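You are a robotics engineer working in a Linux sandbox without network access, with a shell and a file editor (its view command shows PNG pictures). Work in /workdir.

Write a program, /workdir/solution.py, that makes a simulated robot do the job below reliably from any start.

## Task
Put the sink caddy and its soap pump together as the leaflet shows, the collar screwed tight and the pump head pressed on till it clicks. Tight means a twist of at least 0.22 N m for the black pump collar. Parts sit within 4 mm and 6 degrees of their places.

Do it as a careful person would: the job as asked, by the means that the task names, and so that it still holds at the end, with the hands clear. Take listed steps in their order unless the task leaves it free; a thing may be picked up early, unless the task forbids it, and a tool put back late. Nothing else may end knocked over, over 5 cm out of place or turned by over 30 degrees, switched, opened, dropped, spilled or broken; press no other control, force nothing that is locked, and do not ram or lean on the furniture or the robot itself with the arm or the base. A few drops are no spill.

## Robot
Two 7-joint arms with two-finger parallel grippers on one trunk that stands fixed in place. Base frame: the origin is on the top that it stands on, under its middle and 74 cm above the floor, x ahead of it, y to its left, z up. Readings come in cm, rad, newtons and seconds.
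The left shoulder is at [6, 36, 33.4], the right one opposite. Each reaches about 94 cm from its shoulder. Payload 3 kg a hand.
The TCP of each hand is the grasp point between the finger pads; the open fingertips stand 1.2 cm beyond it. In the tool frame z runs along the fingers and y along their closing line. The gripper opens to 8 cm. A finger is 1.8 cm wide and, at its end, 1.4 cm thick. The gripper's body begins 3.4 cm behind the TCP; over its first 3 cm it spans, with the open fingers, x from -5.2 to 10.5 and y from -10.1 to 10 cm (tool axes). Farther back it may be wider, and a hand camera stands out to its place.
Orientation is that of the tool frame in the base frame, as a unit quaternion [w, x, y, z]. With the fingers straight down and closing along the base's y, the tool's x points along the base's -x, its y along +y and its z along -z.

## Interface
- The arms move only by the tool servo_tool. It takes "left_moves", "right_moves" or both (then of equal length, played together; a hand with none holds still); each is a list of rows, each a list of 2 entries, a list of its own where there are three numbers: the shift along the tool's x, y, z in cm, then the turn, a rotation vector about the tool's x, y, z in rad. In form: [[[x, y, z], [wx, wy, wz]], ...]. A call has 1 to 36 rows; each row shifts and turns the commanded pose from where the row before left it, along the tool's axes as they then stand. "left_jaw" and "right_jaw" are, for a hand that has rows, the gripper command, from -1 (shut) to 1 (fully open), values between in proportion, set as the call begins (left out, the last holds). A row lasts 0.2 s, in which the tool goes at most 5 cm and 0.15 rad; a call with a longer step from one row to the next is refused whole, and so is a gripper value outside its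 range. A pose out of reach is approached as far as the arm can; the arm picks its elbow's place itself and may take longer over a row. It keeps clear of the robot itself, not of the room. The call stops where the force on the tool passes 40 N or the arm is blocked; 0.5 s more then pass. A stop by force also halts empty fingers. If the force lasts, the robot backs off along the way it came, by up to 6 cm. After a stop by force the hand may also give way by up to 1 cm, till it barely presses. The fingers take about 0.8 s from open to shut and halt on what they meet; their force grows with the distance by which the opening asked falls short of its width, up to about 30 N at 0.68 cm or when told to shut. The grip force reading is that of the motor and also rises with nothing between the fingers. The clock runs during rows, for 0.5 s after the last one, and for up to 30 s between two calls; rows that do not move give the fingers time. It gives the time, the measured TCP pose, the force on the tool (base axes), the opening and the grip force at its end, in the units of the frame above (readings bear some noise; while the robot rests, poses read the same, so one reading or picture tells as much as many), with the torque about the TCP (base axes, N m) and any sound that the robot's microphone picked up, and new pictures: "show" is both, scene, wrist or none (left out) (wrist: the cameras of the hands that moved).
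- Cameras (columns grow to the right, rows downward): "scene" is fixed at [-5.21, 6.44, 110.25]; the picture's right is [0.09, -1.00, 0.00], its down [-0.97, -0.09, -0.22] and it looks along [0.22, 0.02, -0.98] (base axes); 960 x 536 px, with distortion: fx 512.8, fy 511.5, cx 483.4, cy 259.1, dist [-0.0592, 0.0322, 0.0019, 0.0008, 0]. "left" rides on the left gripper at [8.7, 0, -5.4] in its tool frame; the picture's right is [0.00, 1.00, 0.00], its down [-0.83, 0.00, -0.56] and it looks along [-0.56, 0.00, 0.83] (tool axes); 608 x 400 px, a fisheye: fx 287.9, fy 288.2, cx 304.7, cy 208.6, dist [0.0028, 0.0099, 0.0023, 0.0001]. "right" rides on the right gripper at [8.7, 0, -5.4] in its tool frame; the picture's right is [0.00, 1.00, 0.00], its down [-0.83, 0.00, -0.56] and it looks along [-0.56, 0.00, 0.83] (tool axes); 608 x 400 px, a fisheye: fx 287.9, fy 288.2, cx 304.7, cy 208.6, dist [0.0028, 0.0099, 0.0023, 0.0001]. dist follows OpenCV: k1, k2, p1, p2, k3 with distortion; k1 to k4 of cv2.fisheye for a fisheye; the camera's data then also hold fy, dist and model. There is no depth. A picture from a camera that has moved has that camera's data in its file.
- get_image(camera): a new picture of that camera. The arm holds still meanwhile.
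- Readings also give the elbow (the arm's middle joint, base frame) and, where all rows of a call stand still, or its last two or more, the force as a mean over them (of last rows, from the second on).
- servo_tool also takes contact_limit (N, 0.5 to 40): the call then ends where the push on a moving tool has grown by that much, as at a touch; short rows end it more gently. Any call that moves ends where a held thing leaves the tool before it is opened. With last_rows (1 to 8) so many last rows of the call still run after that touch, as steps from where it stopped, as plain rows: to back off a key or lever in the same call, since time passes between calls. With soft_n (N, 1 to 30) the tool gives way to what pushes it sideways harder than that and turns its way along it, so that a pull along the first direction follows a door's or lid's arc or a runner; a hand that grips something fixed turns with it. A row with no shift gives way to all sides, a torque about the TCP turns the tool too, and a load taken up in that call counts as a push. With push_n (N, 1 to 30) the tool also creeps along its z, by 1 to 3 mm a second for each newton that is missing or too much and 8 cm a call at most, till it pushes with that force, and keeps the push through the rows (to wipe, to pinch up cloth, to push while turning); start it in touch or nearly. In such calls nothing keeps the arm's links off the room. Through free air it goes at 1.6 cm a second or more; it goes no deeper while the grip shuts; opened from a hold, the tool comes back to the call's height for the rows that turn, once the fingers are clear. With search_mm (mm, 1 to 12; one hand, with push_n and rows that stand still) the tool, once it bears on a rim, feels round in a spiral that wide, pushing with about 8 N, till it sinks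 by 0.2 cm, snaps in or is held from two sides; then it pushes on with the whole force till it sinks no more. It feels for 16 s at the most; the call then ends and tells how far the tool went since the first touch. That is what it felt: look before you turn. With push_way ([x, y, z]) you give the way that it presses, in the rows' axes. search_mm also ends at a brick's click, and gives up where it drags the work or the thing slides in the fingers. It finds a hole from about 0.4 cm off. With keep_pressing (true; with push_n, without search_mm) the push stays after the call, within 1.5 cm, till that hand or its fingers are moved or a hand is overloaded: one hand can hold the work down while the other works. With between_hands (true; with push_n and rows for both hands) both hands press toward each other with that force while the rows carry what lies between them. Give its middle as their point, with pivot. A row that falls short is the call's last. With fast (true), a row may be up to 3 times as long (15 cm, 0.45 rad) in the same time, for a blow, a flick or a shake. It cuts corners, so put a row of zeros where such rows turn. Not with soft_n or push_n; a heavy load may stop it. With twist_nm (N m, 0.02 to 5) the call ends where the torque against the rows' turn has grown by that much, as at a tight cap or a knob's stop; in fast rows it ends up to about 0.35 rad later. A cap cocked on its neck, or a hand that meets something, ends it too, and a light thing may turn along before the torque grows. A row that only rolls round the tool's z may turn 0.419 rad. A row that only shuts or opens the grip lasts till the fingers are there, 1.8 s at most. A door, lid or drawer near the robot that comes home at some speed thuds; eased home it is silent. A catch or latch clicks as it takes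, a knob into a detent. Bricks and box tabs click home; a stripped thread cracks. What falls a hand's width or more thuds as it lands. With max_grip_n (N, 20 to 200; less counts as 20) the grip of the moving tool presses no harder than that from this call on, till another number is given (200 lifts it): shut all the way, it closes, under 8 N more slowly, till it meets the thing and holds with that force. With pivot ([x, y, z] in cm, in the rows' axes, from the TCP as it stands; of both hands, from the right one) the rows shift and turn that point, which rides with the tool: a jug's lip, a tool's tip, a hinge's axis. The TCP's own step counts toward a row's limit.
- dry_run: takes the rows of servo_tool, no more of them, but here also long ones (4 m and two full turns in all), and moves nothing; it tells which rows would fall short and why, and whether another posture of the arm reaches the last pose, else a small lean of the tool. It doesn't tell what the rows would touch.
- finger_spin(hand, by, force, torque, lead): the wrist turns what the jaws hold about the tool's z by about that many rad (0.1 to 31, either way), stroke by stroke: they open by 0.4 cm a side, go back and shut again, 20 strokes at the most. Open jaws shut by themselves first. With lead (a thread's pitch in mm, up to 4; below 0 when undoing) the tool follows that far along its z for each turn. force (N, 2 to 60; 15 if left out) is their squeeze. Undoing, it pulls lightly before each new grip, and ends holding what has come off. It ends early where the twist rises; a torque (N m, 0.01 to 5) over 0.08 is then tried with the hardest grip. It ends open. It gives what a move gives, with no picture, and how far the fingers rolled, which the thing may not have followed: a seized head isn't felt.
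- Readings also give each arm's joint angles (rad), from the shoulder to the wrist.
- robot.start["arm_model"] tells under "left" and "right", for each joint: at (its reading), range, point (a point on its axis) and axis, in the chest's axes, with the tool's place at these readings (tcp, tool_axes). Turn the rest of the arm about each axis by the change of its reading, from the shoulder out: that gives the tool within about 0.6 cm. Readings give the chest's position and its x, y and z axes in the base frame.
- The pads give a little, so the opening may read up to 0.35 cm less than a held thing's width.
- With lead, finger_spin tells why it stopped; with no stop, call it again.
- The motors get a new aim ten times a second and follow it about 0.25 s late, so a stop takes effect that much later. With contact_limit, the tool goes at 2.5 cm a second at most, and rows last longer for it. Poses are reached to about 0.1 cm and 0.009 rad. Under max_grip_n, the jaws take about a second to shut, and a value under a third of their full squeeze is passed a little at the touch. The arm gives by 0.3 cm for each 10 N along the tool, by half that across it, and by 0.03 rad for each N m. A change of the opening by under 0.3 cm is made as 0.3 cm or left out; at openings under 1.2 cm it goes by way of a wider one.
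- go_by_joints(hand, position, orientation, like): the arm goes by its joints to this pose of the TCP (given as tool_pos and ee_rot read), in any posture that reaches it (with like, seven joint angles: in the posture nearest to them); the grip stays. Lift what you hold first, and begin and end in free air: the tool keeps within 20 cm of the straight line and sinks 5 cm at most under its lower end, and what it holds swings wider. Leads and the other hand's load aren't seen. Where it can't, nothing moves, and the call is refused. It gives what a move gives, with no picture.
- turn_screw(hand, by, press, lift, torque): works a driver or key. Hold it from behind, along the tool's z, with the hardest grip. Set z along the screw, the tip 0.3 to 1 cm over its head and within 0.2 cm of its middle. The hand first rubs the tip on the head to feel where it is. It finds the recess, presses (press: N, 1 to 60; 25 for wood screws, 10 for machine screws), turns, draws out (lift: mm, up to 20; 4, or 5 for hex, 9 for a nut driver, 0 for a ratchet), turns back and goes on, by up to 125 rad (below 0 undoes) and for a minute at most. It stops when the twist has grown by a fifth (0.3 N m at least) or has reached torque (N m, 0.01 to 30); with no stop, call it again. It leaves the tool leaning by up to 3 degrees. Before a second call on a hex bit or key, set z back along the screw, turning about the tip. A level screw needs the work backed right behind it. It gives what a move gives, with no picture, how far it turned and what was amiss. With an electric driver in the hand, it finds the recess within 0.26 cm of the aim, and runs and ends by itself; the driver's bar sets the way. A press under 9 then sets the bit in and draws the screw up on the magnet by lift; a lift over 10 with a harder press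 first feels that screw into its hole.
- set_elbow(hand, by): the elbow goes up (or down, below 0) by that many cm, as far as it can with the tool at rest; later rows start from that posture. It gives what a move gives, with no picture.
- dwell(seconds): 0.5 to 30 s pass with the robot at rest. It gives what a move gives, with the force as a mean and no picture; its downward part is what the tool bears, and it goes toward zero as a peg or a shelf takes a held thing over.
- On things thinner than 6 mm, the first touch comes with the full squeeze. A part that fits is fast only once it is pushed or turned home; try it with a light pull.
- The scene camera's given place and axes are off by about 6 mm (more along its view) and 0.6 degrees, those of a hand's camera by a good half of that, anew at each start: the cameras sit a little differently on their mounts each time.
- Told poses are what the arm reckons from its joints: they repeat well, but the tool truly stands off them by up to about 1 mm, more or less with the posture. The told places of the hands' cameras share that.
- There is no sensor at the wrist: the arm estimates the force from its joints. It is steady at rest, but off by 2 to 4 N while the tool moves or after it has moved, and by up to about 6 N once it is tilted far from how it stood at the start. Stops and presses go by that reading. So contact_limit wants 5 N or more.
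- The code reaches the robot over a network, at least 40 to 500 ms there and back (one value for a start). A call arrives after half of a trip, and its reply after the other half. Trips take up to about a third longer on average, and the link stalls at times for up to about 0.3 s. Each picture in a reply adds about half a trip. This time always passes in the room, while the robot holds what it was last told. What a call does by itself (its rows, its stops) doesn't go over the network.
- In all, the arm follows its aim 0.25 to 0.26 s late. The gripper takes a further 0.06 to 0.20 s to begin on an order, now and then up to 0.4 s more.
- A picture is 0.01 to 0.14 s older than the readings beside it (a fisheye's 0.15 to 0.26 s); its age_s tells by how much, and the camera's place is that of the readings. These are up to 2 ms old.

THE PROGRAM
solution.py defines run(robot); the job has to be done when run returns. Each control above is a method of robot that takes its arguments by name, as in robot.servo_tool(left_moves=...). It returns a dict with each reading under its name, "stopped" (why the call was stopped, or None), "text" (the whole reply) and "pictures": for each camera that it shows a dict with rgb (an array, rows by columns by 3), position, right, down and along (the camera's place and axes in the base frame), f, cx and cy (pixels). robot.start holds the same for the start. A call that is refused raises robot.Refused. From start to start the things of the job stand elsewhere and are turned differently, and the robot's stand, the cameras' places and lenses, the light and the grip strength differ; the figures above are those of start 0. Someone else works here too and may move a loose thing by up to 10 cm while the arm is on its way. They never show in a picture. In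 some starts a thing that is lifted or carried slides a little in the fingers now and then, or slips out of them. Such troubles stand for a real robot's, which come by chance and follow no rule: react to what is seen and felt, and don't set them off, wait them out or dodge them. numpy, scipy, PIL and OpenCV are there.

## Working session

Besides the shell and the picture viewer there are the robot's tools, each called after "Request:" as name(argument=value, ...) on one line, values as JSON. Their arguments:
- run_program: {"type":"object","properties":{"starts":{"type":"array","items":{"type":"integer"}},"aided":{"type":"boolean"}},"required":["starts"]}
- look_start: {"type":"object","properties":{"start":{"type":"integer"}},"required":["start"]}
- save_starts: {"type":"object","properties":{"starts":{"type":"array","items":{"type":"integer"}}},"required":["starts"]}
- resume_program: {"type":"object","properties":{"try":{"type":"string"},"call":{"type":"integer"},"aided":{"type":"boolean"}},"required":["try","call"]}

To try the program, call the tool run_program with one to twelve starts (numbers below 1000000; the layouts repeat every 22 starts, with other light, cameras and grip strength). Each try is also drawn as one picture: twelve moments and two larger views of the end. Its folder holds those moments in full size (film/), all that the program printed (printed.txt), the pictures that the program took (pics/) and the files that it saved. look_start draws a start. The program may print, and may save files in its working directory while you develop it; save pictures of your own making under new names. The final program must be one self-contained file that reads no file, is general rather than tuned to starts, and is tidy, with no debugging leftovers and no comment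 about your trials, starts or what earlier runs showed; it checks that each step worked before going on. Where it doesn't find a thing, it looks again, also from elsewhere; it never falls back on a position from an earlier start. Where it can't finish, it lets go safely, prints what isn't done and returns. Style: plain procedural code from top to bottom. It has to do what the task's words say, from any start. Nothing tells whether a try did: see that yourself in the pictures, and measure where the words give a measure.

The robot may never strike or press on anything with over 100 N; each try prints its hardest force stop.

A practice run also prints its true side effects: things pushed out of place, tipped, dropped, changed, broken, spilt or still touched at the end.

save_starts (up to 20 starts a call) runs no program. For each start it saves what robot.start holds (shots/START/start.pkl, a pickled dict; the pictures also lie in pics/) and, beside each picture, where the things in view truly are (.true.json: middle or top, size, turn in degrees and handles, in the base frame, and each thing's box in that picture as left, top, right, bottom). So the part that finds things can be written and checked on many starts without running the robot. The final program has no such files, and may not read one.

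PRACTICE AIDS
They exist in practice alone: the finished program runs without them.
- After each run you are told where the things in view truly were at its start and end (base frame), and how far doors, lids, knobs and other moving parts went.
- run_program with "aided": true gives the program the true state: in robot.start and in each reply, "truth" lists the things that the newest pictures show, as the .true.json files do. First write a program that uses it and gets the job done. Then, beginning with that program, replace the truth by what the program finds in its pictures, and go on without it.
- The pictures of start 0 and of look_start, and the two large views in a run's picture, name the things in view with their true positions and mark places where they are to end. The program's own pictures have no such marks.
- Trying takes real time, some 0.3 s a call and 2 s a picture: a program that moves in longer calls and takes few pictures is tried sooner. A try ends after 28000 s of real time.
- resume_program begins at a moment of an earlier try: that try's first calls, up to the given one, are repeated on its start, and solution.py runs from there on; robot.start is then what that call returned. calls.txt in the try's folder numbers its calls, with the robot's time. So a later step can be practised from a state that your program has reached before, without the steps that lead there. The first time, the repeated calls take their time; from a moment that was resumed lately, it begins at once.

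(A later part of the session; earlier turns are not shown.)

```bash
cd /workdir; cat src/65_watch.py src/70_plan.py src/80_handle.py
```

```text
# ---------------------------------------------------------------- choosing where to look from

def imagined_view(hand, tool, joints):
    view = Record(**vars(world.samples[hand]))
    view.tools = {hand: tool, OTHER[hand]: tool_now(OTHER[hand])}
    view.joints = {hand: joints, OTHER[hand]: joints_now(OTHER[hand])}
    view.gaps = {hand: 8.0, OTHER[hand]: gap_now(OTHER[hand])}
    view.nudge = np.eye(4)
    return view


def share_seen(view, point, things):
    """How much of a small cloud round the point these things and the robot leave in view."""
    toward = unit(camera_pose(view)[:3, 3] - point)
    return in_sight(point + toward * 1.5 + np.vstack([np.eye(3), -np.eye(3), [[0, 0, 0]]]) * 0.8, view, things).mean()


def watch(hand, point, cost_of, distances=(17, 21, 26, 32), ignore=(), others=None, content=1.8):
    """Bring the hand's camera to see the point; cost_of rates rays from the camera to the point."""
    lens = world.mounts[hand] @ world.lenses[hand]
    blockers = [t for t in world.things.values() if t.name not in ignore]
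    tree = obstacles()
    rays = np.array([turn([-down * DEG, side * DEG, 0])[:3, 2] for side in (0, -30, 30) for down in (0, -18, 18)])
    spots = moved(lens, (rays[:, None] * np.array(distances)[:, None]).reshape(-1, 3))
    tools = [shift(point) @ fingers_down(yaw * DEG, pitch * DEG) @ shift(-spot)
             for yaw in range(0, 360, 15) for pitch in range(-45, 46, 15) for spot in spots]
    tools = np.array([tool_now(hand)] + tools)
    cameras = tools @ lens
    rays = point - cameras[:, :3, 3]
    costs = (cost_of(unit(rays)) + np.linalg.norm(rays, axis=1) / 7 + 1.5 * angle_between(rays, cameras[:, :3, 2]) ** 2
             + 0.5 * lean_cost(tools) + shun(hand, tools))
    others = joints_now(OTHER[hand]) if others is None else others
    set_jaws(hand, 8)
    if costs[0] < costs.min() + content and share_seen(imagined_view(hand, tools[0], joints_now(hand)), point, blockers) > 0.8:
        if arms_apart(hand, ball_places(hand, joints_now(hand)), others)[0] > 0:
            return
    order = 1 + np.argsort(costs[1:] + world.random.random(len(costs) - 1) * 0.6)[:1500]
    theirs = ball_places(OTHER[hand], others).reshape(-1, 3)
    order = order[cdist(tools[order, :3, 3] - tools[order, :3, 2] * 7, theirs).min(axis=1) > 12]
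    best = Record(cost=np.inf)
    for batch in np.array_split(order, max(1, len(order) // 60)):
        if len(batch) == 0 or costs[batch].min() + 1.0 > best.cost:
            break
        batch = batch[hand_room(tools[batch], 8, tree) > 2]
        if len(batch) == 0:
            continue
        routes, extra = postures(hand, tools[batch, None], tree, others)
        for k in np.argsort(extra + costs[batch]):
            cost = extra[k] + costs[batch[k]]
            if cost < best.cost:
                cost += 8 * (1 - share_seen(imagined_view(hand, tools[batch[k]], routes[k, 0]), point, blockers))
            if cost < best.cost:
                best = Record(cost=cost, tool=tools[batch[k]], joints=routes[k, 0])
    if not np.isfinite(best.cost):
        raise Trouble(f'the {hand} camera finds no place to look from')
    note('watch', hand, best.cost, best.tool[:3, 3], best.joints)  # DEV
    travel(hand, best.tool, best.joints)


def from_bearing(bearing, slope):
    """A cost for rays that do not run toward this bearing and downward by this slope."""
    wanted = moved(turn(Z * bearing * DEG) @ turn(Y * slope * DEG), X)
    return lambda rays: 10 * angle_between(rays, wanted) ** 2


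def from_aside(ray, axis):
    """A cost for rays that tell little more than this one does of a shift across the axis."""
    blind = unit(ray - axis * (ray @ axis))
    return lambda rays: 7 * (rays @ blind) ** 2 + 4 * (np.arcsin(-rays[:, 2]) - 0.5) ** 2


# ---------------------------------------------------------------- choosing grips

# For each kind: the turns about its axis that look alike, and its grips (bearing, width between the pads, heights).
HOLDS = {
    'bottle': (4, [(0, 5.6, (8.2, 6.5, 5.0))]),
    'barrel': (24, [(0, 2.18, (11.55, 11.9))]),
    'ball': (24, [(0, 1.4, (0.85,))]),
    'spring': (24, [(0, 1.45, (2.05, 1.75))]),
    'plunger': (24, [(0, 0.9, (3.7, 3.1))]),
    'collar': (24, [(0, 3.75, (2.05, 1.6))]),
    'head': (1, [(bearing, 2.6, (1.3,)) for bearing in (0, 180, 30, -30, 150, 210)]),
    'post': (2, [(0, 1.4, (11.5,)), (90, 1.4, (11.5,))]),
    'rail': (24, [(0, 1.0, (12.3,))]),
    'cup': (24, [(0, 5.6, (3.4,))]),
    'grid': (2, [(90, 5.6, (1.2,))]),
    'brush': (24, [(0, 3.34, (6.4,))]),
    'stone': (2, [(90, 3.8, (1.6,))])}
BACK_OFF = 7.0


def alike(thing):
    """The turns after which the thing looks the same."""
    count, middle = HOLDS[thing.kind][0], thing.shape.middle
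    turns = [turn(Z * 2 * np.pi * k / count) for k in range(count)]
    tips = {'ball': np.array([0, 15, -15, 30, -30]) * DEG, 'spring': (0, np.pi), 'stone': (0, np.pi)}.get(thing.kind, (0,))
    return np.array([one @ turn_about(middle, Y * tip) for tip in tips for one in turns])


def grips(thing):
    """Ways to hold the thing: the tool's pose in its axes, the width between the pads and a cost."""
    found = []
    for bearing, width, heights in HOLDS[thing.kind][1]:
        for rank, height in enumerate(heights):
            for pitch in (0,) if thing.kind == 'ball' else range(-105, 106, 15):
                for across, deep in ((0, 0.5), (0, 0.85), (0.55 * np.sign(pitch), 0.85), (-0.55 * np.sign(pitch), 0.85))[:4 if pitch else 2]:
                    pose = shift(Z * height) @ fingers_down(bearing * DEG, pitch * DEG) @ shift(-across, 0, -deep)
                    if box_room(moved(inverse(pose), thing.shape.cloud), width + 0.25) > 0:
                        found.append(Record(pose=pose, width=width, open=min(8, width + 1.6),
                                            cost=0.4 * rank + 1.2 * (deep - 0.5) + abs(across) + 0.2 * bool(bearing % 90)))
    return found


def lean_cost(tools):
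    """Upright hands are the easiest to place."""
    return 1.1 * angle_between(tools[..., :3, 2], -Z) ** 2


def best_chain(hand, chains, costs, tree):
    """Of these chains of tool poses, the one that costs least with its arm's posture: number, joints and cost."""
    order = np.argsort(costs)[:np.isfinite(costs).sum()][:16]
    if len(order) == 0:
        return Record(cost=np.inf)
    routes, extra = postures(hand, chains[order], tree, world.arms[OTHER[hand]].rest)
    extra += costs[order] + shun(hand, chains[order, 0])
    return Record(number=order[extra.argmin()], joints=routes[extra.argmin()], cost=extra.min(), chain=chains[order[extra.argmin()]])


def shun(hand, tools):
    """A cost for poses like those at which this hand has met trouble."""
    cost = np.zeros(len(tools))
    for other, tool in world.troubles:
        apart = np.linalg.norm(tools[:, :3, 3] - tool[:3, 3], axis=1) / 8 + np.linalg.norm(turn_of(tools @ inverse(tool)), axis=1) / 0.6
        cost += 4 * np.exp(-apart ** 2) * (other == hand)
    return cost


def chain_costs(chains, gap, scene):
    """What it costs the hand to pass these chains of poses; the second of each is the tightest."""
    costs = lean_cost(chains[:, 1])
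    for k in (1, 0, *range(2, chains.shape[1])):
        free = np.flatnonzero(np.isfinite(costs))
        if len(free):
            costs[free[hand_room(chains[free, k], gap, scene.all) < (0.07 if k == 1 else 0.3)]] = np.inf
    for k in np.flatnonzero(np.isfinite(costs)):
        costs[k] += 2.5 * np.exp(-box_room(moved(inverse(chains[k, 1]), scene.others.data), gap) / 0.6)
    return costs


def make_scene(skip, close=()):
    return Record(all=obstacles(skip), others=obstacles([*skip, *close], BOARD_TOP + 0.1))


def pick_options(thing, grip, scene):
    tools = thing.pose @ alike(thing) @ grip.pose
    lift = shift(Z * (7.5 if thing.kind == 'barrel' else 5))
    chains = np.stack([tools @ shift(-Z * BACK_OFF), tools, lift @ tools, tools @ shift(-Z * 2.5)], axis=1)
    return chains, chain_costs(chains, grip.open, scene)


def place_options(thing, grip, seat, scene):
    """The chains of tool poses that set the thing into the seat; it is let go early where the fingers need it."""
    poses = seat.pose @ alike(thing)[:1 if seat.exact else None]
    for early in np.arange(0, seat.early + 0.01, 0.2):
        tools = shift(-seat.way * early) @ poses @ grip.pose
        chains = np.stack([shift(-seat.way * (seat.depth + 3)) @ poses @ grip.pose, tools, tools @ shift(-Z * BACK_OFF), tools @ shift(-Z * 2.5)], axis=1)
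        costs = chain_costs(chains, min(8, grip.width + 1.0), scene) + early + 1.2 * (tools[:, :3, 0] @ Y) ** 2
        if np.isfinite(costs).any():
            break
    return chains, costs, poses, early


def make_seat(pose, depth, on=(), way=-Z, early=0.0, exact=False):
    """Where a thing is to go: it comes along way, and is depth cm from its pose when it enters the things it is set on."""
    return Record(pose=pose, depth=depth, on=on, way=np.asarray(way, float), early=early, exact=exact)


def plan_move(thing, seat, hands):
    """The best hand and grip to take the thing to the seat (None: there is none); the first hand is preferred."""
    there, here = make_scene([thing.name], seat.on), make_scene([thing.name])
    turns, options = alike(thing), []
    for grip in grips(thing):
        least = lean_cost(thing.pose @ turns @ grip.pose).min() + lean_cost(seat.pose @ turns @ grip.pose).min()
        options.append((grip.cost + least, len(options), grip))
    best = None
    for least, _, grip in sorted(options):
        if best and 1.5 * least + 1.2 > best.cost or least > 7:
            break
        pick_chains, pick_costs = pick_options(thing, grip, here)
        if not np.isfinite(pick_costs.min()):
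            continue
        place_chains, place_costs, poses, early = place_options(thing, grip, seat, there)
        for rank, hand in enumerate(hands):
            cost = grip.cost + 2.0 * rank
            if not cost + pick_costs.min() + place_costs.min() + 0.7 < (best.cost if best else np.inf):
                continue
            pick = best_chain(hand, pick_chains, pick_costs, here.all)
            place = best_chain(hand, place_chains, place_costs, there.all) if np.isfinite(pick.cost) else pick
            cost += pick.cost + place.cost
            if cost < (best.cost if best else np.inf):
                best = Record(hand=hand, grip=grip, cost=cost, pick=pick, turn=turns[pick.number], place=place)
    return best


# ---------------------------------------------------------------- picking up and setting in

IN_HAND = [0.3, 0.04, 0.3, 0.015, 0.12, 0.015]
STEADY = [0.04] * 3 + [0.001] * 3
UNSURE = [0.12] * 3 + [0.002] * 3


def pose_of(thing):
    return thing.pose if thing.hand is None else tool_now(thing.hand) @ thing.pose


def refit(thing, views):
    """Fit a thing that rests about where it was thought to be."""
    tilt = 0.005
    spread = [0.4, 0.4, 0.05, tilt, tilt, 0.001 if HOLDS[thing.kind][0] > 4 and abs(thing.pose[2, 2]) > 0.7 else 0.1]
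    adjust([thing], views, [loosen_thing(thing, spread)] + [loosen(view, 'nudge', np.zeros(3), STEADY) for view in views])
    dev_fit('refit', [thing], views)  # DEV


def pick(thing, plan):
    """Take the thing as planned and lift it."""
    hand, grip = plan.hand, plan.grip
    thing.pose = thing.pose @ plan.turn
    make_way(hand, plan.pick.joints)
    set_jaws(hand, grip.open)
    travel(hand, plan.pick.chain[0], plan.pick.joints[0])
    views = [take_view(hand)]
    refit(thing, views)
    servo(hand, [thing.pose @ grip.pose @ shift(-Z * 2.5)], step=1.0)
    views.append(take_view(hand))
    refit(thing, views)
    stop = servo(hand, [thing.pose @ grip.pose], step=0.4, contact_limit=9)
    set_jaws(hand, 0)
    note('gripped', thing.name, stop, gap_now(hand), grip.width, force_now(hand))  # DEV
    if abs(gap_now(hand) - grip.width + 0.12) > 0.4:
        raise Trouble(f'the {thing.name} was not gripped')
    off = inverse(tool_now(hand)) @ thing.pose @ grip.pose
    thing.hand, thing.pose = hand, shift(off[:3, 3] * [1, 0, 1]) @ turn(turn_of(off) * Y) @ inverse(grip.pose)
    lift = plan.pick.chain[2] @ inverse(plan.pick.chain[1])
    servo(hand, [shift(Z * 1.0) @ world.aims[hand], lift @ world.aims[hand]], step=1.0)
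    note('lifted', gap_now(hand), force_now(hand))  # DEV


def onto(thing, pose):
    """The tool's pose that puts the held thing there, turned no further than its shape asks for."""
    now = pose_of(thing)
    if HOLDS[thing.kind][0] > 4:
        now = turn(turn_between(now[:3, 2], pose[:3, 2])) @ now
        now[:3, 3] = pose[:3, 3]
    else:
        now = min(pose @ alike(thing), key=lambda other: np.linalg.norm(turn_of(other @ inverse(now))))
    return now @ inverse(thing.pose)


def measure_both(thing, targets, point, reaches=(8, 5, 3, 2, 1.5)):
    """Fit the held thing and what it is to go into, round the point, with both hands' cameras."""
    views = [take_view(thing.hand)] + ([take_view(OTHER[thing.hand])] if world.watched else [])
    loose = [loosen_thing(thing, IN_HAND)] + [loosen(view, 'nudge', np.zeros(3), UNSURE) for view in views[1:]]
    loose += [loosen(target, 'pose', point, [0.12] * 3 + [LEANS.get(target.kind, 0.003)] * 2 + [0.002]) for target in targets]
    adjust([thing, *targets], views, loose, reaches, point)
    dev_fit('both', [thing, *targets], views, point)  # DEV


EASY = ('cup', 'grid', 'stone', 'brush')
LEANS = {'plunger': 0.01, 'post': 0.015, 'barrel': 0.005}


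def carry(thing, plan, seat, point):
    """Bring the held thing before its seat, with the other hand's camera looking at the point from aside."""
    hand = thing.hand
    place_chains, place_costs, poses, early = place_options(thing, plan.grip, seat, make_scene([thing.name], seat.on))
    place = best_chain(hand, place_chains, place_costs, obstacles())
    if not np.isfinite(place.cost):
        raise Trouble(f'the {thing.name} cannot be brought to its place')
    make_way(hand, place.joints)
    travel(hand, place.chain[0], place.joints[0])
    hover = shift(-seat.way * (seat.depth + 0.7)) @ poses[place.number] @ plan.grip.pose
    servo(hand, [shift(-seat.way * 0.5) @ hover], step=1.0)
    ray = unit(point - (hover @ world.lenses[hand])[:3, 3])
    world.watched = False
    if thing.kind not in EASY:
        try:
            watch(OTHER[hand], point, from_aside(ray, seat.way), ignore=[thing.name, *seat.on], others=place.joints)
            world.watched = True
        except Trouble as trouble:
            note(trouble)  # DEV
    return early


def let_go(thing, gap):
    hand = thing.hand
    thing.hand, thing.pose = None, pose_of(thing)
    set_jaws(hand, min(8, gap))
    servo(hand, [world.aims[hand] @ shift(-Z * 2), world.aims[hand] @ shift(-Z * BACK_OFF)], step=1.0)


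def slide_in(thing, goal, way, depth, force=10):
    """Move the held thing along way to the goal, feeling for the hole if it meets a rim; returns how far it falls short."""
    hand = thing.hand
    tool = onto(thing, goal)
    servo(hand, [shift(-way * (depth + 0.35)) @ tool], step=0.4)
    stop = servo(hand, [tool], step=0.15, contact_limit=7)
    short = (tool - tool_now(hand))[:3, 3] @ way
    note('slid', thing.name, stop, 'short', short, force_now(hand), (tool_now(hand) - tool)[:3, 3])  # DEV
    if short > 0.25:
        servo(hand, [], still=2, push_n=force, search_mm=4, push_way=(way @ tool_now(hand)[:3, :3]).tolist())
        short = (tool - tool_now(hand))[:3, 3] @ way
        note('searched', world.reply['stopped'], 'short', short, force_now(hand), (tool_now(hand) - tool)[:3, 3], dev_text())  # DEV
    return short
```

```bash
cd /workdir; cat dev/harness.py dev/exp2.py dev/exp4.py dev/exp5.py dev/build.py dev/lib.py dev/wv.py dev/fake.py
```

```text
import pickle, time, glob, os, json, traceback
np.set_printoptions(precision=2, suppress=True, linewidth=220)
DEV = Record(n=0, calls=0, t0=time.time(), truth={}, fits=0)
NAMES={'square soap bottle':'bottle','white pump barrel':'barrel','steel valve ball':'ball','pump spring':'spring','pump plunger':'plunger','square rail post':'post','steel cloth rail':'rail','slatted drip grid':'grid','scouring stone':'stone','orange brush cup':'cup','wooden palm brush':'brush','black pump collar':'collar','steel pump head':'head','caddy leaflet':'leaflet','blue pump board':'pump board','blue caddy board':'caddy board','green caddy base':'base'}
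def note(*a):
    a=[round(float(x),2) if isinstance(x,(float,np.floating)) else x for x in a]
    print('[%d t%.0f r%.0f]'%(DEV.calls,world.reply['t'],time.time()-DEV.t0),*a,file=open('log.txt','a'))
def dev_text():
    import re
    t=world.reply['text'];return ' | '.join(l for l in t.split('\n') if not re.match(r'(left_|right_|chest|t:|truth)',l))[:500]
class Spy:
    def __init__(s,robot): s.r=robot;s.Refused=robot.Refused;s.start=robot.start
    def __getattr__(s,k):
        f=getattr(s.r,k)
        def call(**kw):
            try: r=f(**kw)
            except s.Refused as e:
                note('REFUSED',k,str(e)[:100],kw.get('hand'),joints_now(kw.get('hand','left')),np.array(kw.get('like',[0])));raise
            DEV.calls+=1
            if r.get('truth'):
                DEV.truth.update(truth_list(r['truth']))
            if r.get('stopped') and 'contact_limit' not in kw: note('STOP',k,r['stopped'][:150])
            if 'leant' in r.get('text',''): note('LEANT',[l for l in r['text'].split('\n') if 'leant' in l])
            for key in r:
                if 'sound' in key or 'heard' in key: note('SOUND',k,r[key])
            return r
        return call
def truth_list(truth):
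    out={}
    for t in truth:
        n=NAMES.get(t['name'])
        if n=='post': n='post 2' if 'post 1' in out else 'post 1'
        if n: out[n]=t
    return out
def tr(*names):
    return ' '.join('%s=%s y%s t%s'%(n,DEV.truth[n]['centre'],DEV.truth[n]['yaw'],DEV.truth[n]['tilt']) for n in names if n in DEV.truth)
def truth_things(truth):
    out={}
    for n,t in truth.items():
        th=make_thing(n,np.eye(4))
        R=turn(Z*(t['yaw']+90)*DEG)
        if t['tilt']>60 and n!='ball': R=turn(Z*(t['yaw']+90)*DEG)@turn(-Y*np.pi/2)
        th.pose=shift(t['centre'])@R@shift(-th.shape.middle)
        out[n]=th
    return out
def slim(view):
    v=Record(**vars(view));v.image=np.clip(v.image,0,255).astype(np.uint8);v.slopes=v.strokes=v.colours=None;return v
def things_state():
    return {n:{k:v for k,v in vars(t).items() if k not in('shape','rough')} for n,t in world.things.items()}
def dev_view(view):
    view.id=DEV.calls
    pickle.dump(dict(view=slim(view),things=things_state(),mounts=world.mounts,truth=dict(DEV.truth)),open('w%04d.pkl'%DEV.calls,'wb'))
def dev_fit(tag,things,views,point=None):
    ims=[]
    for view in views[-3:]:
        c=moved(parent_pose(things[0],view)@things[0].pose,things[0].shape.middle) if point is None else point
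        r=things[0].shape.radius+1 if point is None else 4.5
        uv=project(view,c);h=int(np.clip(r/np.linalg.norm(camera_pose(view)[:3,3]-c)*290,24,199))
        x,y=np.clip(uv-h,0,[608-2*h,400-2*h]).astype(int);im=view.image[y:y+2*h,x:x+2*h];sc=400/(2*h)
        im=cv2.resize((np.clip(im/np.percentile(im,99.5),0,1)**0.8*255).astype(np.uint8),(400,400),interpolation=cv2.INTER_CUBIC)
        for t in things:
            s=outline(t,view,with_neighbours(things))
            if len(s[0]):
                for u,v in (project(view,moved(parent_pose(t,view)@t.pose,s[0]))-[x,y]+0.5)*sc-0.5: cv2.circle(im,(int(u*4),int(v*4)),4,(255,0,255) if t is things[0] else (0,255,255),-1,cv2.LINE_AA,2)
        ims.append(im[::-1,::-1])
    im=np.ascontiguousarray(np.hstack(ims));cv2.putText(im,'%d %s %s'%(DEV.calls,tag,things[0].name),(4,16),0,0.55,(255,255,0),2)
    cv2.imwrite('f%04d_%s.jpg'%(DEV.calls,tag),im[...,::-1])
    note(tag,*['%s %s s%.2f'%(t.name,moved(pose_of(t),t.shape.middle),edge_support(t,views,things)[0])+(' lean%s'%(pose_of(t)[:2,2]/DEG)) for t in things],'TRUE',tr(*[t.name for t in things]))
def dev_mark(tag):
    w={k:v for k,v in vars(world).items() if k not in('robot','things','reply')}
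    pickle.dump(dict(w=w,things=things_state(),reply={k:v for k,v in world.reply.items() if k!='pictures'},calls=DEV.calls,truth=DEV.truth,tag=tag),open('ck_%04d.pkl'%DEV.calls,'wb'))
    note('=== MARK',tag)
def dev_restore(file):
    c=pickle.load(open(file,'rb'));vars(world).update(c['w']);world.reply=c['reply'];DEV.calls=c['calls'];DEV.truth=c['truth']
    world.things={}
    for n,d in c['things'].items():
        world.things[n]=make_thing(n,d['pose']);vars(world.things[n]).update(d)
    return c['tag']
def dev_resume(robot):
    """True if this is a resumed try (state comes from /workdir/resume.txt)."""
    if 'arm_model' in robot.start and robot.start.get('t',0)==0: return None
    tag=dev_restore(open('/workdir/resume.txt').read().strip());world.robot=robot
    note('resumed',tag,robot.start.get('t'),world.reply['t'])
    return tag
def truth_world():
    T=truth_things(DEV.truth)
    if 'pump board' not in T: T['pump board']=make_thing('pump board',T['barrel'].pose@shift(-8.5,7.2,-0.8))
    if 'caddy board' not in T: T['caddy board']=make_thing('caddy board',T['post 1'].pose@turn(-Z*np.pi/2)@shift(-9.5,-6.2,-1.0))
    if 'base' not in T:
        m=(T['pump board'].pose[:3,3]+T['caddy board'].pose[:3,3])/2-[2.8,0,0]
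        T['base']=make_thing('base',shift(29 if m[0]<31.5 else 34,round((m[1]-0.8)/5)*5+0.8,0))
    world.things=T;b=T['base'].pose[:3,3];world.origin=b*[1,1,0]
def calibrate():
    base=world.things['base'];views=[];point=moved(base.pose,[0,0,2])
    for hand in HANDS:
        side=1 if hand=='left' else -1
        for bearing,slope in ((-side*90,55),(0,75),(side*70,60)):
            watch(hand,point,from_bearing(bearing,slope),(22,26),['base'])
            views.append(take_view(hand))
        park(hand)
    loose=[loosen_thing(base,[1,1,0.04,0.001,0.001,0.02])]+[loosen(world.mounts,h,world.lenses[h][:3,3],[0.3]*3+[0.006]*3) for h in HANDS]+[loosen(v,'nudge',np.zeros(3),STEADY) for v in views]
    adjust([base],views,loose,(8,6,4,3,2,1.5))
    note('base',base.pose[:3,3],tr('base'),edge_support(base,views),[moved(world.mounts[h],world.lenses[h][:3,3])-world.lenses[h][:3,3] for h in HANDS])
def put(name,seat_of,on,hands,entry,force=10,release=True):
    T=world.things;thing=T[name];seat=seat_of()
    t=time.time();plan=plan_move(thing,seat,hands);note('plan',name,time.time()-t,plan.hand,plan.cost,plan.grip.pose[:3,3],plan.grip.pose[:3,2],plan.pick.joints[0],plan.place.joints[0])
    pick(thing,plan)
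    point=moved(seat.pose,entry)-seat.way*seat.depth
    early=carry(thing,plan,seat,point)
    measure_both(thing,[T[n] for n in on],point)
    seat=seat_of()
    short=slide_in(thing,shift(-seat.way*early)@seat.pose,seat.way,seat.depth-early,force)
    note('early',early,'short',short)
    if release: done(thing,plan,seat)
    return plan,seat
def done(thing,plan,seat):
    let_go(thing,plan.grip.width+1.0)
    views=[take_view(h) for h in HANDS]
    dev_fit('after',[thing],views,moved(thing.pose,thing.shape.middle+Z*thing.shape.middle[2]*0.7))
def run(robot):
    robot=Spy(robot)
    try: steps(robot)
    except Exception: note(traceback.format_exc());print(traceback.format_exc()[-600:])
def steps(robot):
    tag=dev_resume(robot)
    order=['start','bottle','barrel','ball','spring','plunger','collar','spin','head']
    k=order.index(tag) if tag else 0
    L=('left','right')
    for step in order[k:]:
        if step=='start':
            wake(robot);DEV.truth=truth_list(robot.start['truth']);truth_world()
            world.samples={h:slim(make_view(robot.start['pictures'][h],h)) for h in HANDS}
            park('right');park('left');calibrate();continue
        dev_mark(step);T=world.things
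        if step=='bottle': put('bottle',lambda:make_seat(T['base'].pose@shift(-1.41,9.8,0.75),1.65,['base']),['base'],L,[0,0,0])
        if step=='barrel':
            plan=None
            put('barrel',lambda:make_seat(T['bottle'].pose@shift(0,0,1.05),10.55,['bottle'],early=0.4),['bottle'],L,[0,0,0])
        if step=='ball': put('ball',lambda:make_seat(T['barrel'].pose@shift(0,0,11.8),0.0,['barrel'],early=0.2),['barrel'],L,[0,0,0])
        if step=='spring': put('spring',lambda:make_seat(T['barrel'].pose@shift(0,0,10.7),1.1,['barrel'],early=0.6),['barrel'],L,[0,0,0])
        if step=='plunger': put('plunger',lambda:make_seat(T['barrel'].pose@shift(0,0,10.6),1.2,['barrel'],early=0.4),['barrel'],L,[0,0,0])
    dev_mark('collar')
exec_steps=None
def reply_text(): return dev_text()
def do_collar():
    T=world.things;c=T['collar']
    T['ball'].pose=T['barrel'].pose@shift(0,0,7.0);T['spring'].pose=T['barrel'].pose@shift(0,0,8.45)
    seat=make_seat(T['bottle'].pose@shift(0,0,10.6),5.3,['bottle','barrel','plunger','spring','ball'])
    t=time.time();plan=plan_move(c,seat,('left','right'));note('plan',time.time()-t,plan.hand,plan.cost,plan.grip.pose[:3,3],plan.grip.pose[:3,2])
    pick(c,plan);hand=plan.hand
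    point=moved(T['plunger'].pose,Z*4.28)
    carry(c,plan,seat,point)
    measure_both(c,[T['plunger'],T['barrel']],point)
    top=moved(T['plunger'].pose,Z*4.28);note('stem top',top,'barrel top',moved(T['barrel'].pose,Z*11.8),tr('plunger','barrel','bottle'))
    slide_in(c,shift(top-Z*3.0),-Z,3.0)
    dev_fit('mid',[c],[take_view(OTHER[hand])],top)
    neck=moved(T['barrel'].pose,Z*10.55)
    servo(hand,[onto(c,shift(neck[0],neck[1],top[2]-3.3))],step=0.2)
    stop=servo(hand,[onto(c,shift(neck[0],neck[1],10.6))],step=0.1,contact_limit=6)
    note('down',stop,pose_of(c)[:3,3],force_now(hand))
    dev_fit('down',[c],[take_view(OTHER[hand]),take_view(hand)],neck)
    let_go(c,5)
    world.plan=plan
def do_spin():
    T=world.things;c=T['collar'];hand=world.plan.hand
    views=[take_view(h) for h in HANDS]
    adjust([c],views,[loosen_thing(c,[0.1,0.1,0.4,0.05,0.05,0.001])]);dev_fit('rest',[c],views)
    park(OTHER[hand])
    axis=moved(T['barrel'].pose,Z*10.55);z=c.pose[2,3]+2.3
    tools=np.array([shift(axis[0],axis[1],z)@fingers_down(y*DEG) for y in range(0,360,30)])
    ch=np.stack([tools@shift(-Z*7),tools],axis=1)
    b=best_chain(hand,ch,np.zeros(len(ch)),obstacles())
    travel(hand,b.chain[0],b.joints[0]);servo(hand,[b.chain[1]],step=1,contact_limit=8)
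    for k in range(4):
        world.reply=world.robot.finger_spin(hand=hand,by=6.3,force=20,torque=0.3,lead=3.0)
        note('spin',tool_now(hand)[:3,3],joints_now(hand),gap_now(hand),dev_text())
        world.aims[hand]=tool_now(hand)
        take_view(hand);note(tr('collar','bottle','barrel','plunger'))
        if 'twist' in dev_text() or 'torque' in dev_text(): break
    set_jaws(hand,6);servo(hand,[world.aims[hand]@shift(-Z*7)],step=1)
    c.pose=shift(axis[0],axis[1],max(10.7,DEV.truth['collar']['centre'][2]-1.39))
def do_head():
    T=world.things;c=T['head'];P=T['plunger']
    P.pose=shift(T['collar'].pose[0,3],T['collar'].pose[1,3],P.pose[2,3]);take_view('left')
    top=moved(P.pose,Z*4.28)
    seat=make_seat(shift(top-Z*1.5),1.5,['bottle','barrel','plunger','spring','ball','collar'],exact=True)
    t=time.time();plan=plan_move(c,seat,('left',));note('plan',time.time()-t,plan.hand,plan.cost,plan.grip.pose[:3,3],plan.grip.pose[:3,2])
    pick(c,plan);hand=plan.hand
    carry(c,plan,seat,top)
    measure_both(c,[T['collar']],top)
    top[:2]=T['collar'].pose[:2,3];note('stem top',top,tr('plunger','collar'))
    slide_in(c,shift(top-Z*0.35),-Z,0.35)
    note(pose_of(c)[:3,3]-top,tr('plunger','head'))
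    for k in range(12):
        stop=servo(hand,[shift(-Z*0.2)@world.aims[hand]],step=0.1,still=2,contact_limit=25)
        note('press',stop,pose_of(c)[:3,3]-top,force_now(hand),dev_text())
        dev_fit('press',[c],[take_view(OTHER[hand])],top);note(tr('plunger','head'))
        if stop or force_now(hand)[2]>33: break
    let_go(c,4.2)
    dev_fit('after',[c],[take_view(h) for h in HANDS],top);note(tr('plunger','spring','head','collar'))
    set_jaws(hand,0)
    tool=shift(top+Z*(2.33+1.2))@turn(turn_between(tool_now(hand)[:3,2],-Z))@shift(-tool_now(hand)[:3,3])@tool_now(hand)
    servo(hand,[shift(Z*1)@tool],step=1);servo(hand,[shift(-Z*2.5)@tool],step=0.2,contact_limit=6);note('touch',tool_now(hand)[:3,3]-top)
    for f in (15,22,30):
        servo(hand,[],still=10,push_n=f);note('push',f,tool_now(hand)[:3,3]-top,force_now(hand),dev_text());take_view(OTHER[hand]);note(tr('plunger','head'))
    servo(hand,[shift(Z*5)@world.aims[hand]],step=1)
    dev_fit('after',[c],[take_view(h) for h in HANDS],top);note(tr('plunger','spring','head','collar'))
    raise Trouble('enough')
def do_post(name,y):
    T=world.things
    put(name,lambda:make_seat(T['base'].pose@shift(3.813,y,0.4),2.0,['base']),['base'],('right','left'),[0,0,0])
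def rail_seat(inside):
    T=world.things;hole=lambda p:moved(T[p].pose,Z*11.607)
    way=unit(hole('post 1')-hole('post 2'))
    return make_seat(shift(hole('post 2')+way*(inside-0.7))@turn(turn_between(Z,-way)),inside,['post 1','post 2'],way)
def do_rail():
    T=world.things;r=T['rail'];R=T['post 2'];Lp=T['post 1']
    seat=rail_seat(10.7)
    t=time.time();plan=plan_move(r,seat,('right',));note('plan',time.time()-t,plan.hand,plan.cost,plan.grip.pose[:3,3],plan.grip.pose[:3,2])
    pick(r,plan);hand=plan.hand
    v=take_view(hand);adjust([r],[v],[loosen_thing(r,IN_HAND)],(12,8,5,3,2));dev_fit('held',[r],[v])
    point=moved(R.pose,Z*11.607)-seat.way*0.7
    carry(r,plan,seat,point)
    measure_both(r,[R],point)
    seat=rail_seat(10.7)
    slide_in(r,rail_seat(2.5).pose,seat.way,2.5)
    stop=servo(hand,[onto(r,seat.pose)],step=0.5,contact_limit=8);note(stop,force_now(hand))
    let_go(r,3.2)
def do_rail2():
    T=world.things;r=T['rail'];R=T['post 2'];Lp=T['post 1'];hand='right'
    views=[take_view(h) for h in HANDS]
    adjust([r],views,[loosen(r,'pose',moved(R.pose,Z*11.607),[0.05,0.3,0.05,0.1,0.001,0.1])],(20,14,9,6,4,2));dev_fit('rest',[r],views)
    HOLDS['rail']=(24,[(0,1.7,(19.7,))])
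    seat=rail_seat(18.45)
    t=time.time();plan=plan_move(r,seat,('right',));note('plan',time.time()-t,plan.hand,plan.cost,plan.grip.pose[:3,3],plan.grip.pose[:3,2])
    r.pose=r.pose@plan.turn;set_jaws(hand,4)
    travel(hand,plan.pick.chain[0],plan.pick.joints[0])
    servo(hand,[plan.pick.chain[1]],step=1,contact_limit=7);set_jaws(hand,0);note('gripped',gap_now(hand),force_now(hand),tr('rail'))
    r.hand,r.pose=hand,inverse(plan.grip.pose)
    servo(hand,[onto(r,rail_seat(10.7).pose)],step=0.3,contact_limit=7)
    stop=servo(hand,[onto(r,rail_seat(14.8).pose)],step=0.5,contact_limit=8);note(stop,force_now(hand),tr('rail'))
    point=moved(Lp.pose,Z*11.607)-seat.way*0.7
    watch(OTHER[hand],point,from_bearing(20,25),ignore=['rail','post 1'])
    measure_both(r,[Lp],point)
    seat=rail_seat(18.45)
    slide_in(r,seat.pose,seat.way,2.5)
    let_go(r,3.2);dev_fit('after',[r],[take_view(h) for h in HANDS]);note(tr('post 1','post 2','rail'))
def lay(name,edge_x,floor,half,roll=31):
    T=world.things;th=T[name]
    def seat_of():
        return make_seat(T['base'].pose@shift(edge_x,0.777,floor)@turn(-Y*roll*DEG)@shift(half,0,0),0.5,['base']+(['grid'] if name=='stone' else []))
    seat=seat_of()
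    t=time.time();plan=plan_move(th,seat,('right','left'));note('plan',time.time()-t,plan.hand,plan.cost,plan.grip.pose[:3,3],plan.grip.pose[:3,2],plan.place.joints[0])
    pick(th,plan);hand=plan.hand
    point=moved(seat.pose,[0,0,0])
    carry(th,plan,seat,point)
    measure_both(th,[T['base']],point)
    seat=seat_of()
    slide_in(th,seat.pose,-Z,0.5)
    dev_fit('laid',[th],[take_view(h) for h in HANDS])
    th.hand,th.pose=None,pose_of(th)
    for g in (0.5,1.0,1.6,2.3):
        set_jaws(hand,plan.grip.width+g);take_view(OTHER[hand]);note('open',gap_now(hand),tr(name))
    servo(hand,[world.aims[hand]@shift(-Z*2),world.aims[hand]@shift(-Z*7)],step=1)
    th.pose=T['base'].pose@shift(edge_x+half,0.777,floor)
    dev_fit('after',[th],[take_view(h) for h in HANDS])
    world.plan=plan
def push_grid():
    T=world.things;hand=world.plan.hand;B=T['base'].pose
    set_jaws(hand,8)
    tools=np.array([B@shift(-4.6-5.45,0.777,2.4+0.3+1.2)@fingers_down(y*DEG) for y in (90,270)])
    ch=np.stack([shift(-1.6,0,6)@tools,shift(-1.6,0,0)@tools,tools],axis=1)
    b=best_chain(hand,ch,np.where(hand_room(tools,8,obstacles(['grid']))>0,0,np.inf),obstacles())
    travel(hand,b.chain[0],b.joints[0]);servo(hand,[b.chain[1]],step=1,contact_limit=8)
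    for k in range(6):
        stop=servo(hand,[shift(X*(-1.0+0.25*k))@b.chain[2]],step=0.1,contact_limit=6)
        take_view(OTHER[hand]);note('push',k,stop,tool_now(hand)[:3,3]-B[:3,3],force_now(hand),tr('grid'))
        if stop: break
    servo(hand,[shift(-X*0.7)@world.aims[hand],b.chain[0]],step=1)
    T['grid'].pose=B@shift(-1.815,0.777,1.88)
    dev_fit('after',[T['grid']],[take_view(h) for h in HANDS])
def steps(robot):
    tag=dev_resume(robot)
    order=['start','bottle','barrel','ball','spring','plunger','collar','spin','head','post 1','post 2','rail','rail2','cup','grid','push','stone','brush']
    k=order.index(tag) if tag else 0
    L=('left','right');Rr=L[::-1]
    for step in (order[k:] if tag else ['start','bottle']+order[9:]):
        if step=='start':
            wake(robot);DEV.truth=truth_list(robot.start['truth']);truth_world()
            world.samples={h:slim(make_view(robot.start['pictures'][h],h)) for h in HANDS}
            park('right');park('left');calibrate();continue
        dev_mark(step);T=world.things
        if step=='bottle': put('bottle',lambda:make_seat(T['base'].pose@shift(-1.41,9.8,0.65),1.75,['base']),['base'],L,[0,0,0])
        if step=='barrel': put('barrel',lambda:make_seat(T['bottle'].pose@shift(0,0,1.05),10.55,['bottle'],early=0.4),['bottle'],L,[0,0,0])
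        if step=='ball': put('ball',lambda:make_seat(T['barrel'].pose@shift(0,0,11.8),0.0,['barrel'],early=0.2),['barrel'],L,[0,0,0])
        if step=='spring': put('spring',lambda:make_seat(T['barrel'].pose@shift(0,0,10.7),1.1,['barrel'],early=0.6),['barrel'],L,[0,0,0])
        if step=='plunger': put('plunger',lambda:make_seat(T['barrel'].pose@shift(0,0,10.6),1.2,['barrel'],early=0.4),['barrel'],L,[0,0,0])
        if step=='collar': do_collar()
        if step=='spin': do_spin()
        if step=='head': do_head()
        if step=='post 1': do_post('post 1',4.507)
        if step=='post 2': do_post('post 2',-11.521)
        if step=='rail': do_rail()
        if step=='rail2': do_rail2()
        if step=='cup': put('cup',lambda:make_seat(T['base'].pose@shift(-1.804,-8.819,1.0),1.4,['base']),['base'],Rr,[0,0,0])
        if step=='grid': lay('grid',-5.25,2.45,2.8)
        if step=='push': push_grid()
        if step=='stone': lay('stone',-3.7,3.1,1.9)
        if step=='brush': put('brush',lambda:make_seat(T['cup'].pose@shift(0,0,0.4),3.6,['cup']),['cup'],Rr,[0,0,0])
    dev_mark('end')
def run(robot):
    robot=Spy(robot)
    try: steps(robot)
    except Exception: note(traceback.format_exc());print(traceback.format_exc()[-300:])
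def steps(robot):
    pickle.dump({k:v for k,v in robot.start.items()},open('start.pkl','wb'))
    wake(robot);DEV.truth=truth_list(robot.start['truth'])
    world.samples={h:slim(make_view(robot.start['pictures'][h],h)) for h in HANDS}
    park('right');park('left')
    dev_view(make_view(world.robot.get_image(camera='scene')['pictures']['scene']))
    truth_world();T=world.things;world.things={n:T[n] for n in ('base','leaflet')};world.floor=15.0
    B=world.origin
    for hand,side in zip(HANDS,(1,-1)):
        for spot,bearing,slope,far in (((-14,31),180,78,32),((9,31),0,65,34),((-2,35),90,55,38),((-8,16),-120,65,32)):
            try:
                watch(hand,B+[spot[0],side*spot[1],1],from_bearing(side*bearing,slope),(far,),content=0)
                take_view(hand)
            except Trouble as t: note(t)
        park(hand)
    world.things=T;world.floor=0.0
    truth_world()
    for hand,side in zip(HANDS,(1,-1)):
        for bearing,slope in ((-side*90,55),(0,75),(side*70,60)):
            watch(hand,B+Z*2,from_bearing(bearing,slope),(22,26),['base'],content=0);take_view(hand)
        park(hand)
    pickle.dump(DEV.truth,open('truth.pkl','wb'))
import glob,sys
def text(extra=None,upto=None):
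    fs=sorted(glob.glob('/workdir/src/[0-9]*.py'))
    s=''.join(open(f).read() for f in fs)
    for e in (extra or []): s+='\n\n'+open(e).read()
    return s
if __name__=='__main__':
    open('/workdir/solution.py','w').write(text(sys.argv[1:]).rstrip('\n')+'\n')
import glob as _g
for _f in sorted(_g.glob('/workdir/src/[0-9]*.py')): exec(compile(open(_f).read(),_f,'exec'),globals())
import pickle,json,time,sys,os,glob
np.set_printoptions(precision=2,suppress=True,linewidth=200)
def load_start(s): return pickle.load(open(f'/workdir/shots/{s}/start.pkl','rb'))
import sys,pickle,glob,numpy as np,cv2
from types import SimpleNamespace
# wv.py dir cols scale files(ids)   wrist views / fit pictures of a run -> /tmp/a.png
d=sys.argv[1];cols=int(sys.argv[2]);sc=float(sys.argv[3]);ims=[]
for a in sys.argv[4:]:
    if a[0]=='f':
        for f in sorted(glob.glob(f'{d}/f{int(a[1:]):04d}*.jpg')): ims.append(cv2.resize(cv2.imread(f),None,fx=sc,fy=sc,interpolation=cv2.INTER_AREA))
        continue
    im=pickle.load(open(f'{d}/w{int(a):04d}.pkl','rb'))['view'].image[::-1,::-1].astype(np.float32)
    im=cv2.resize((np.clip(im/np.percentile(im,99.5),0,1)**0.8*255).astype(np.uint8),None,fx=sc,fy=sc,interpolation=cv2.INTER_CUBIC)[...,::-1].copy()
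    cv2.putText(im,a,(4,16),0,0.6,(0,255,255),2);ims.append(im)
H=max(i.shape[0] for i in ims);W=max(i.shape[1] for i in ims)
out=np.zeros((H*((len(ims)+cols-1)//cols),W*cols,3),np.uint8)
for k,i in enumerate(ims): out[k//cols*H:k//cols*H+i.shape[0],k%cols*W:k%cols*W+i.shape[1]]=i
cv2.imwrite('/tmp/a.png',out)
# kinematic stand-in for the robot: moves exactly, no physics; for testing planners offline
class Fake:
    class Refused(Exception): pass
    def __init__(s,start):
        s.start=start;s.r={k:v for k,v in start.items() if k not in('pictures',)};s.legs=0;s.r['stopped']=None;s.grab=None
    def put(s,hand,q):
        T=tool_poses(hand,q)[0];s.r=dict(s.r);s.r[hand+'_joint angles']=list(q);s.r[hand+'_tool_pos']=T[:3,3].tolist();s.r[hand+'_ee_rot']=np.roll(Rotation.from_matrix(T[:3,:3]).as_quat(),1).tolist()
    def go_by_joints(s,hand,position,orientation,like):
        q=np.array(s.r[hand+'_joint angles']);s.put(hand,np.array(like));s.legs+=1;s.r['t']+=0.9+1.65*np.abs(q-like).max();return s.r
    def servo_tool(s,**kw):
        for hand in HANDS:
            rows=kw.get(hand+'_moves')
            if not rows: continue
            q=np.array(s.r[hand+'_joint angles']);T=tool_poses(hand,q)[0]
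            for a,b in rows: T=T@shift(a)@turn(b)
            q,ok=solve_joints(hand,T[None],q,25);s.put(hand,q[0]);s.r['t']+=0.5+0.2*len(rows)
            if hand+'_jaw' in kw:
                g=(kw[hand+'_jaw']+1)*4;s.r[hand+'_finger_gap']=g if g>0 or s.grab is None else s.grab-0.1
        return s.r
    def get_image(s,camera):
        p=dict(s.start['pictures'][camera]);T=tool_now(camera)@world.lenses[camera]
        p.update(position=T[:3,3],right=T[:3,0],down=T[:3,1],along=T[:3,2],rgb=np.full_like(p['rgb'],128));return dict(pictures={camera:p})
```

```bash
cd /workdir; for d in runs/015_*; do echo $d $(ls $d | grep '^w' | tr '\n' ' ') $(wc -l < $d/log.txt) $(tail -1 $d/log.txt | cut -c1-30); done; cat runs/015_start22/log.txt; grep -l -i "traceback\|REFUSED\|no place\|no free" runs/015_*/log.txt; cat dev/data.py
```

```text
runs/015_start22 w0003.pkl w0005.pkl w0007.pkl w0009.pkl w0011.pkl w0014.pkl w0016.pkl w0018.pkl w0020.pkl w0023.pkl w0025.pkl w0027.pkl w0030.pkl w0032.pkl w0034.pkl 14 [32 t47 r116] watch right 3.82
runs/015_start25 w0003.pkl w0005.pkl w0007.pkl w0009.pkl w0011.pkl w0014.pkl w0016.pkl w0018.pkl w0020.pkl w0023.pkl w0025.pkl w0027.pkl w0030.pkl w0032.pkl w0034.pkl 14 [32 t52 r118] watch right 4.04
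runs/015_start26 w0004.pkl w0006.pkl w0008.pkl w0010.pkl w0012.pkl w0015.pkl w0017.pkl w0019.pkl w0021.pkl w0024.pkl w0026.pkl w0028.pkl w0031.pkl w0033.pkl w0035.pkl 14 [33 t54 r117] watch right 4.05
runs/015_start28 w0003.pkl w0005.pkl w0007.pkl w0009.pkl w0011.pkl w0014.pkl w0016.pkl w0018.pkl w0020.pkl w0023.pkl w0025.pkl w0027.pkl w0030.pkl w0032.pkl w0034.pkl 14 [32 t47 r102] watch right 3.82
runs/015_start32 w0003.pkl w0005.pkl w0007.pkl w0009.pkl w0011.pkl w0014.pkl w0016.pkl w0018.pkl w0020.pkl w0023.pkl w0025.pkl w0027.pkl w0030.pkl w0032.pkl w0034.pkl 14 [32 t61 r119] watch right 3.87
runs/015_start33 w0003.pkl w0005.pkl w0007.pkl w0009.pkl w0011.pkl w0014.pkl w0016.pkl w0018.pkl w0020.pkl w0023.pkl w0025.pkl w0027.pkl w0030.pkl w0032.pkl w0034.pkl 14 [32 t59 r127] watch right 4.05
runs/015_start35 w0003.pkl w0005.pkl w0007.pkl w0009.pkl w0011.pkl w0014.pkl w0016.pkl w0018.pkl w0020.pkl w0023.pkl w0025.pkl w0027.pkl w0030.pkl w0032.pkl w0034.pkl 14 [32 t50 r106] watch right 3.82
runs/015_start37 w0003.pkl w0005.pkl w0007.pkl w0009.pkl w0011.pkl w0014.pkl w0016.pkl w0018.pkl w0020.pkl w0023.pkl w0025.pkl w0027.pkl w0030.pkl w0032.pkl w0034.pkl 14 [32 t47 r104] watch right 3.87
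runs/015_start38 w0003.pkl w0005.pkl w0007.pkl w0009.pkl w0011.pkl w0014.pkl w0016.pkl w0018.pkl w0020.pkl w0023.pkl w0025.pkl w0027.pkl w0030.pkl w0032.pkl w0034.pkl 14 [32 t55 r113] watch right 3.81
runs/015_start40 w0003.pkl w0005.pkl w0007.pkl w0009.pkl w0011.pkl w0014.pkl w0016.pkl w0018.pkl w0020.pkl w0023.pkl w0025.pkl w0027.pkl w0030.pkl w0032.pkl w0034.pkl 14 [32 t46 r116] watch right 3.81
runs/015_start41 w0003.pkl w0005.pkl w0007.pkl w0009.pkl w0011.pkl w0014.pkl w0016.pkl w0018.pkl w0020.pkl w0023.pkl w0025.pkl w0027.pkl w0030.pkl w0032.pkl w0034.pkl 14 [32 t51 r105] watch right 3.86
runs/015_start43 w0003.pkl w0005.pkl w0007.pkl w0009.pkl w0011.pkl w0014.pkl w0016.pkl w0018.pkl w0020.pkl w0023.pkl w0025.pkl w0027.pkl w0030.pkl w0032.pkl w0034.pkl 14 [32 t49 r108] watch right 3.86
[3 t4 r12] watch left 5.17 [32.46 36.85 23.19] [-0.03 -0.39  0.    2.72 -0.01  1.34 -0.02]
[5 t8 r20] watch left 5.2 [38.78 36.86 25.77] [-0.02 -0.42  0.    2.67 -0.01  1.16 -0.02]
[7 t10 r28] watch left 6.16 [38.12 22.46 24.78] [ 0.34 -0.39 -0.02  2.69  0.22  1.03  0.71]
[9 t12 r34] watch left 5.43 [38.54 34.41 19.21] [-0.05 -0.03 -0.13  2.52  0.42  1.36  0.36]
[12 t16 r42] watch right 5.13 [ 32.09 -21.96  23.21] [ 0.46 -0.3  -0.02  2.63  0.09  1.33  0.14]
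[14 t19 r48] watch right 5.17 [ 38.83 -25.21  25.82] [ 0.29 -0.37 -0.01  2.63  0.08  1.14  0.24]
[16 t20 r54] watch right 6.06 [ 38.19 -10.84  24.75] [ 0.61 -0.24 -0.03  2.55  0.28  0.96  0.93]
[18 t23 r61] watch right 5.4 [ 40.2  -20.18  21.59] [ 0.44 -0.19  0.    2.57 -0.02  1.02 -0.07]
[21 t28 r72] watch left 3.68 [34.03  9.54 14.91] [ 0.76 -0.12  0.    2.77  0.    0.48 -0.81]
[23 t31 r79] watch left 3.45 [33.73  5.83 15.44] [ 0.8   0.   -0.03  2.56  0.26  0.79  0.57]
[25 t35 r89] watch left 3.82 [37.51 -4.62 12.68] [0.71 0.29 0.15 2.26 0.29 0.73 0.89]
[28 t40 r99] watch right 3.36 [34.03  2.09 14.96] [ 0.94  0.1  -0.    2.49  0.    0.55 -0.63]
[30 t43 r108] watch right 3.4 [33.77  5.77 15.48] [ 0.96  0.21 -0.03  2.27  0.29  0.84  0.72]
[32 t47 r116] watch right 3.82 [37.55 16.21 12.68] [0.97 0.5  0.   1.91 0.33 0.84 1.  ]
exec(open('/workdir/dev/lib.py').read())
NAMES={'square soap bottle':'bottle','white pump barrel':'barrel','steel valve ball':'ball','pump spring':'spring','pump plunger':'plunger','square rail post':'post','steel cloth rail':'rail','slatted drip grid':'grid','scouring stone':'stone','orange brush cup':'cup','wooden palm brush':'brush','black pump collar':'collar','steel pump head':'head','caddy leaflet':'leaflet','blue pump board':'pump board','blue caddy board':'caddy board','green caddy base':'base'}
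def truth_things(truth):
    out={}
    for t in truth:
        n=NAMES.get(t['name'])
        if n is None: continue
        if n=='post': n='post 2' if 'post 1' in out else 'post 1'
        th=make_thing(n,np.eye(4))
        R=turn(Z*(t['yaw']+90)*DEG)
        if t['tilt']>60 and n!='ball': R=turn(Z*t['yaw']*DEG)@turn(X*np.pi/2)
        th.pose=shift(t['centre'])@R@shift(-th.shape.middle);th.truth=t
        out[n]=th
    return out
def load_run(d):
    st=pickle.load(open(d+'/start.pkl','rb'))
    wake(Record(start=st));V=[]
    for f in sorted(glob.glob(d+'/v*.pkl')):
        v=pickle.load(open(f,'rb'));world.reply=v['r']
        w=make_view(v['pic'],v['hand']);w.tag=v.get('tag');w.truth=v['truth'];w.i=len(V);V.append(w)
    return st,V
def overlay(view,things,scale=2,crop=None,gain=True,blockers=None,pad=20):
    im=view.image.copy()
    if crop=='auto':
        p=np.vstack([project(view,moved(parent_pose(t,view)@t.pose,t.shape.cloud)) for t in things])
        lo=np.clip(p.min(0)-pad,0,[im.shape[1]-20,im.shape[0]-20]).astype(int);hi=np.clip(p.max(0)+pad,20,[im.shape[1],im.shape[0]]).astype(int)
        crop=(lo[0],lo[1],hi[0]-lo[0],hi[1]-lo[1])
    x,y,w,h=crop or (0,0,im.shape[1],im.shape[0])
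    if scale>20: scale=scale/max(w,h)
    im=im[y:y+h,x:x+w]
    if gain: im=np.clip(im/np.percentile(im,99.5),0,1)**0.8*255
    im=cv2.resize(im.astype(np.uint8),None,fx=scale,fy=scale,interpolation=cv2.INTER_CUBIC)
    for t in things:
        s=outline(t,view,with_neighbours(things) if blockers is None else blockers)
        if len(s[0])==0: continue
        p=(project(view,moved(parent_pose(t,view)@t.pose,s[0]))-[x,y]+0.5)*scale-0.5
        for u,v in p: cv2.circle(im,(int(u*4),int(v*4)),4,(255,0,255),-1,cv2.LINE_AA,2)
    return im[::-1,::-1] if view.hand else im
def sheet(ims,cols,path='/tmp/a.png',labels=None):
    H=max(i.shape[0] for i in ims);W=max(i.shape[1] for i in ims)
    out=np.zeros((H*((len(ims)+cols-1)//cols),W*cols,3),np.uint8)
    for k,i in enumerate(ims):
        out[k//cols*H:k//cols*H+i.shape[0],k%cols*W:k%cols*W+i.shape[1]]=i
        if labels is not None: cv2.putText(out,str(labels[k]),(k%cols*W+4,k//cols*H+16),0,0.55,(255,255,0),2)
    cv2.imwrite(path,out[...,::-1])
def all_truth(st,V):
    T=truth_things(st['truth'])
    for v in V:
        for n,t in truth_things(v.truth or []).items():
            if n not in T: T[n]=t
    return T
```

```bash
cd /workdir; python dev/wv.py runs/015_start38 1 1.5 $(ls runs/015_start38 | grep '^w' | head -1 | cut -c2-5); cp /tmp/a.png /tmp/b.png; python dev/wv.py runs/015_start38 3 0.95 $(ls runs/015_start38 | grep '^w' | sed -n 2,10p | cut -c2-5); python -c "
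import pickle
t=pickle.load(open('runs/015_start38/truth.pkl','rb'))
for k,v in t.items(): print(k,v['centre'],v['yaw'],v['tilt'])
print(t['ball'])
"
```

```text
bottle [59.5, 29.3, 2.8] -6.0 90
barrel [45.3, 22.6, 6.7] -90.0 0
ball [45.9, 29.2, 1.5] -28.0 0
spring [47.3, 17.0, 1.1] -166.0 0
plunger [45.2, 44.5, 0.6] 20.0 95
post 1 [46.3, -22.0, 7.5] 0.0 0
post 2 [46.3, -28.4, 7.5] 0.0 0
rail [35.2, -36.3, 2.7] -90.0 90
grid [28.8, -24.1, 1.5] 127.0 0
stone [17.5, -20.5, 1.3] -141.0 0
cup [37.8, -21.4, 2.9] -90.0 0
brush [41.1, -31.1, 4.5] -172.0 0
collar [32.0, 40.8, 2.2] 134.0 0
head [19.7, 28.4, 1.2] -55.0 0
pump board [36.8, 29.8, 2.5] -90.0 0
leaflet [63.1, 2.8, 13.3] -91.0 0
caddy board [36.8, -28.2, 1.4] -90.0 0
base [34.0, 0.8, 1.2] -90.0 0
{'name': 'steel valve ball', 'centre': [45.9, 29.2, 1.5], 'size': [1.4, 1.4, 1.4], 'yaw': -28.0, 'tilt': 0, 'foot_top_z': [0.8, 2.2]}
```

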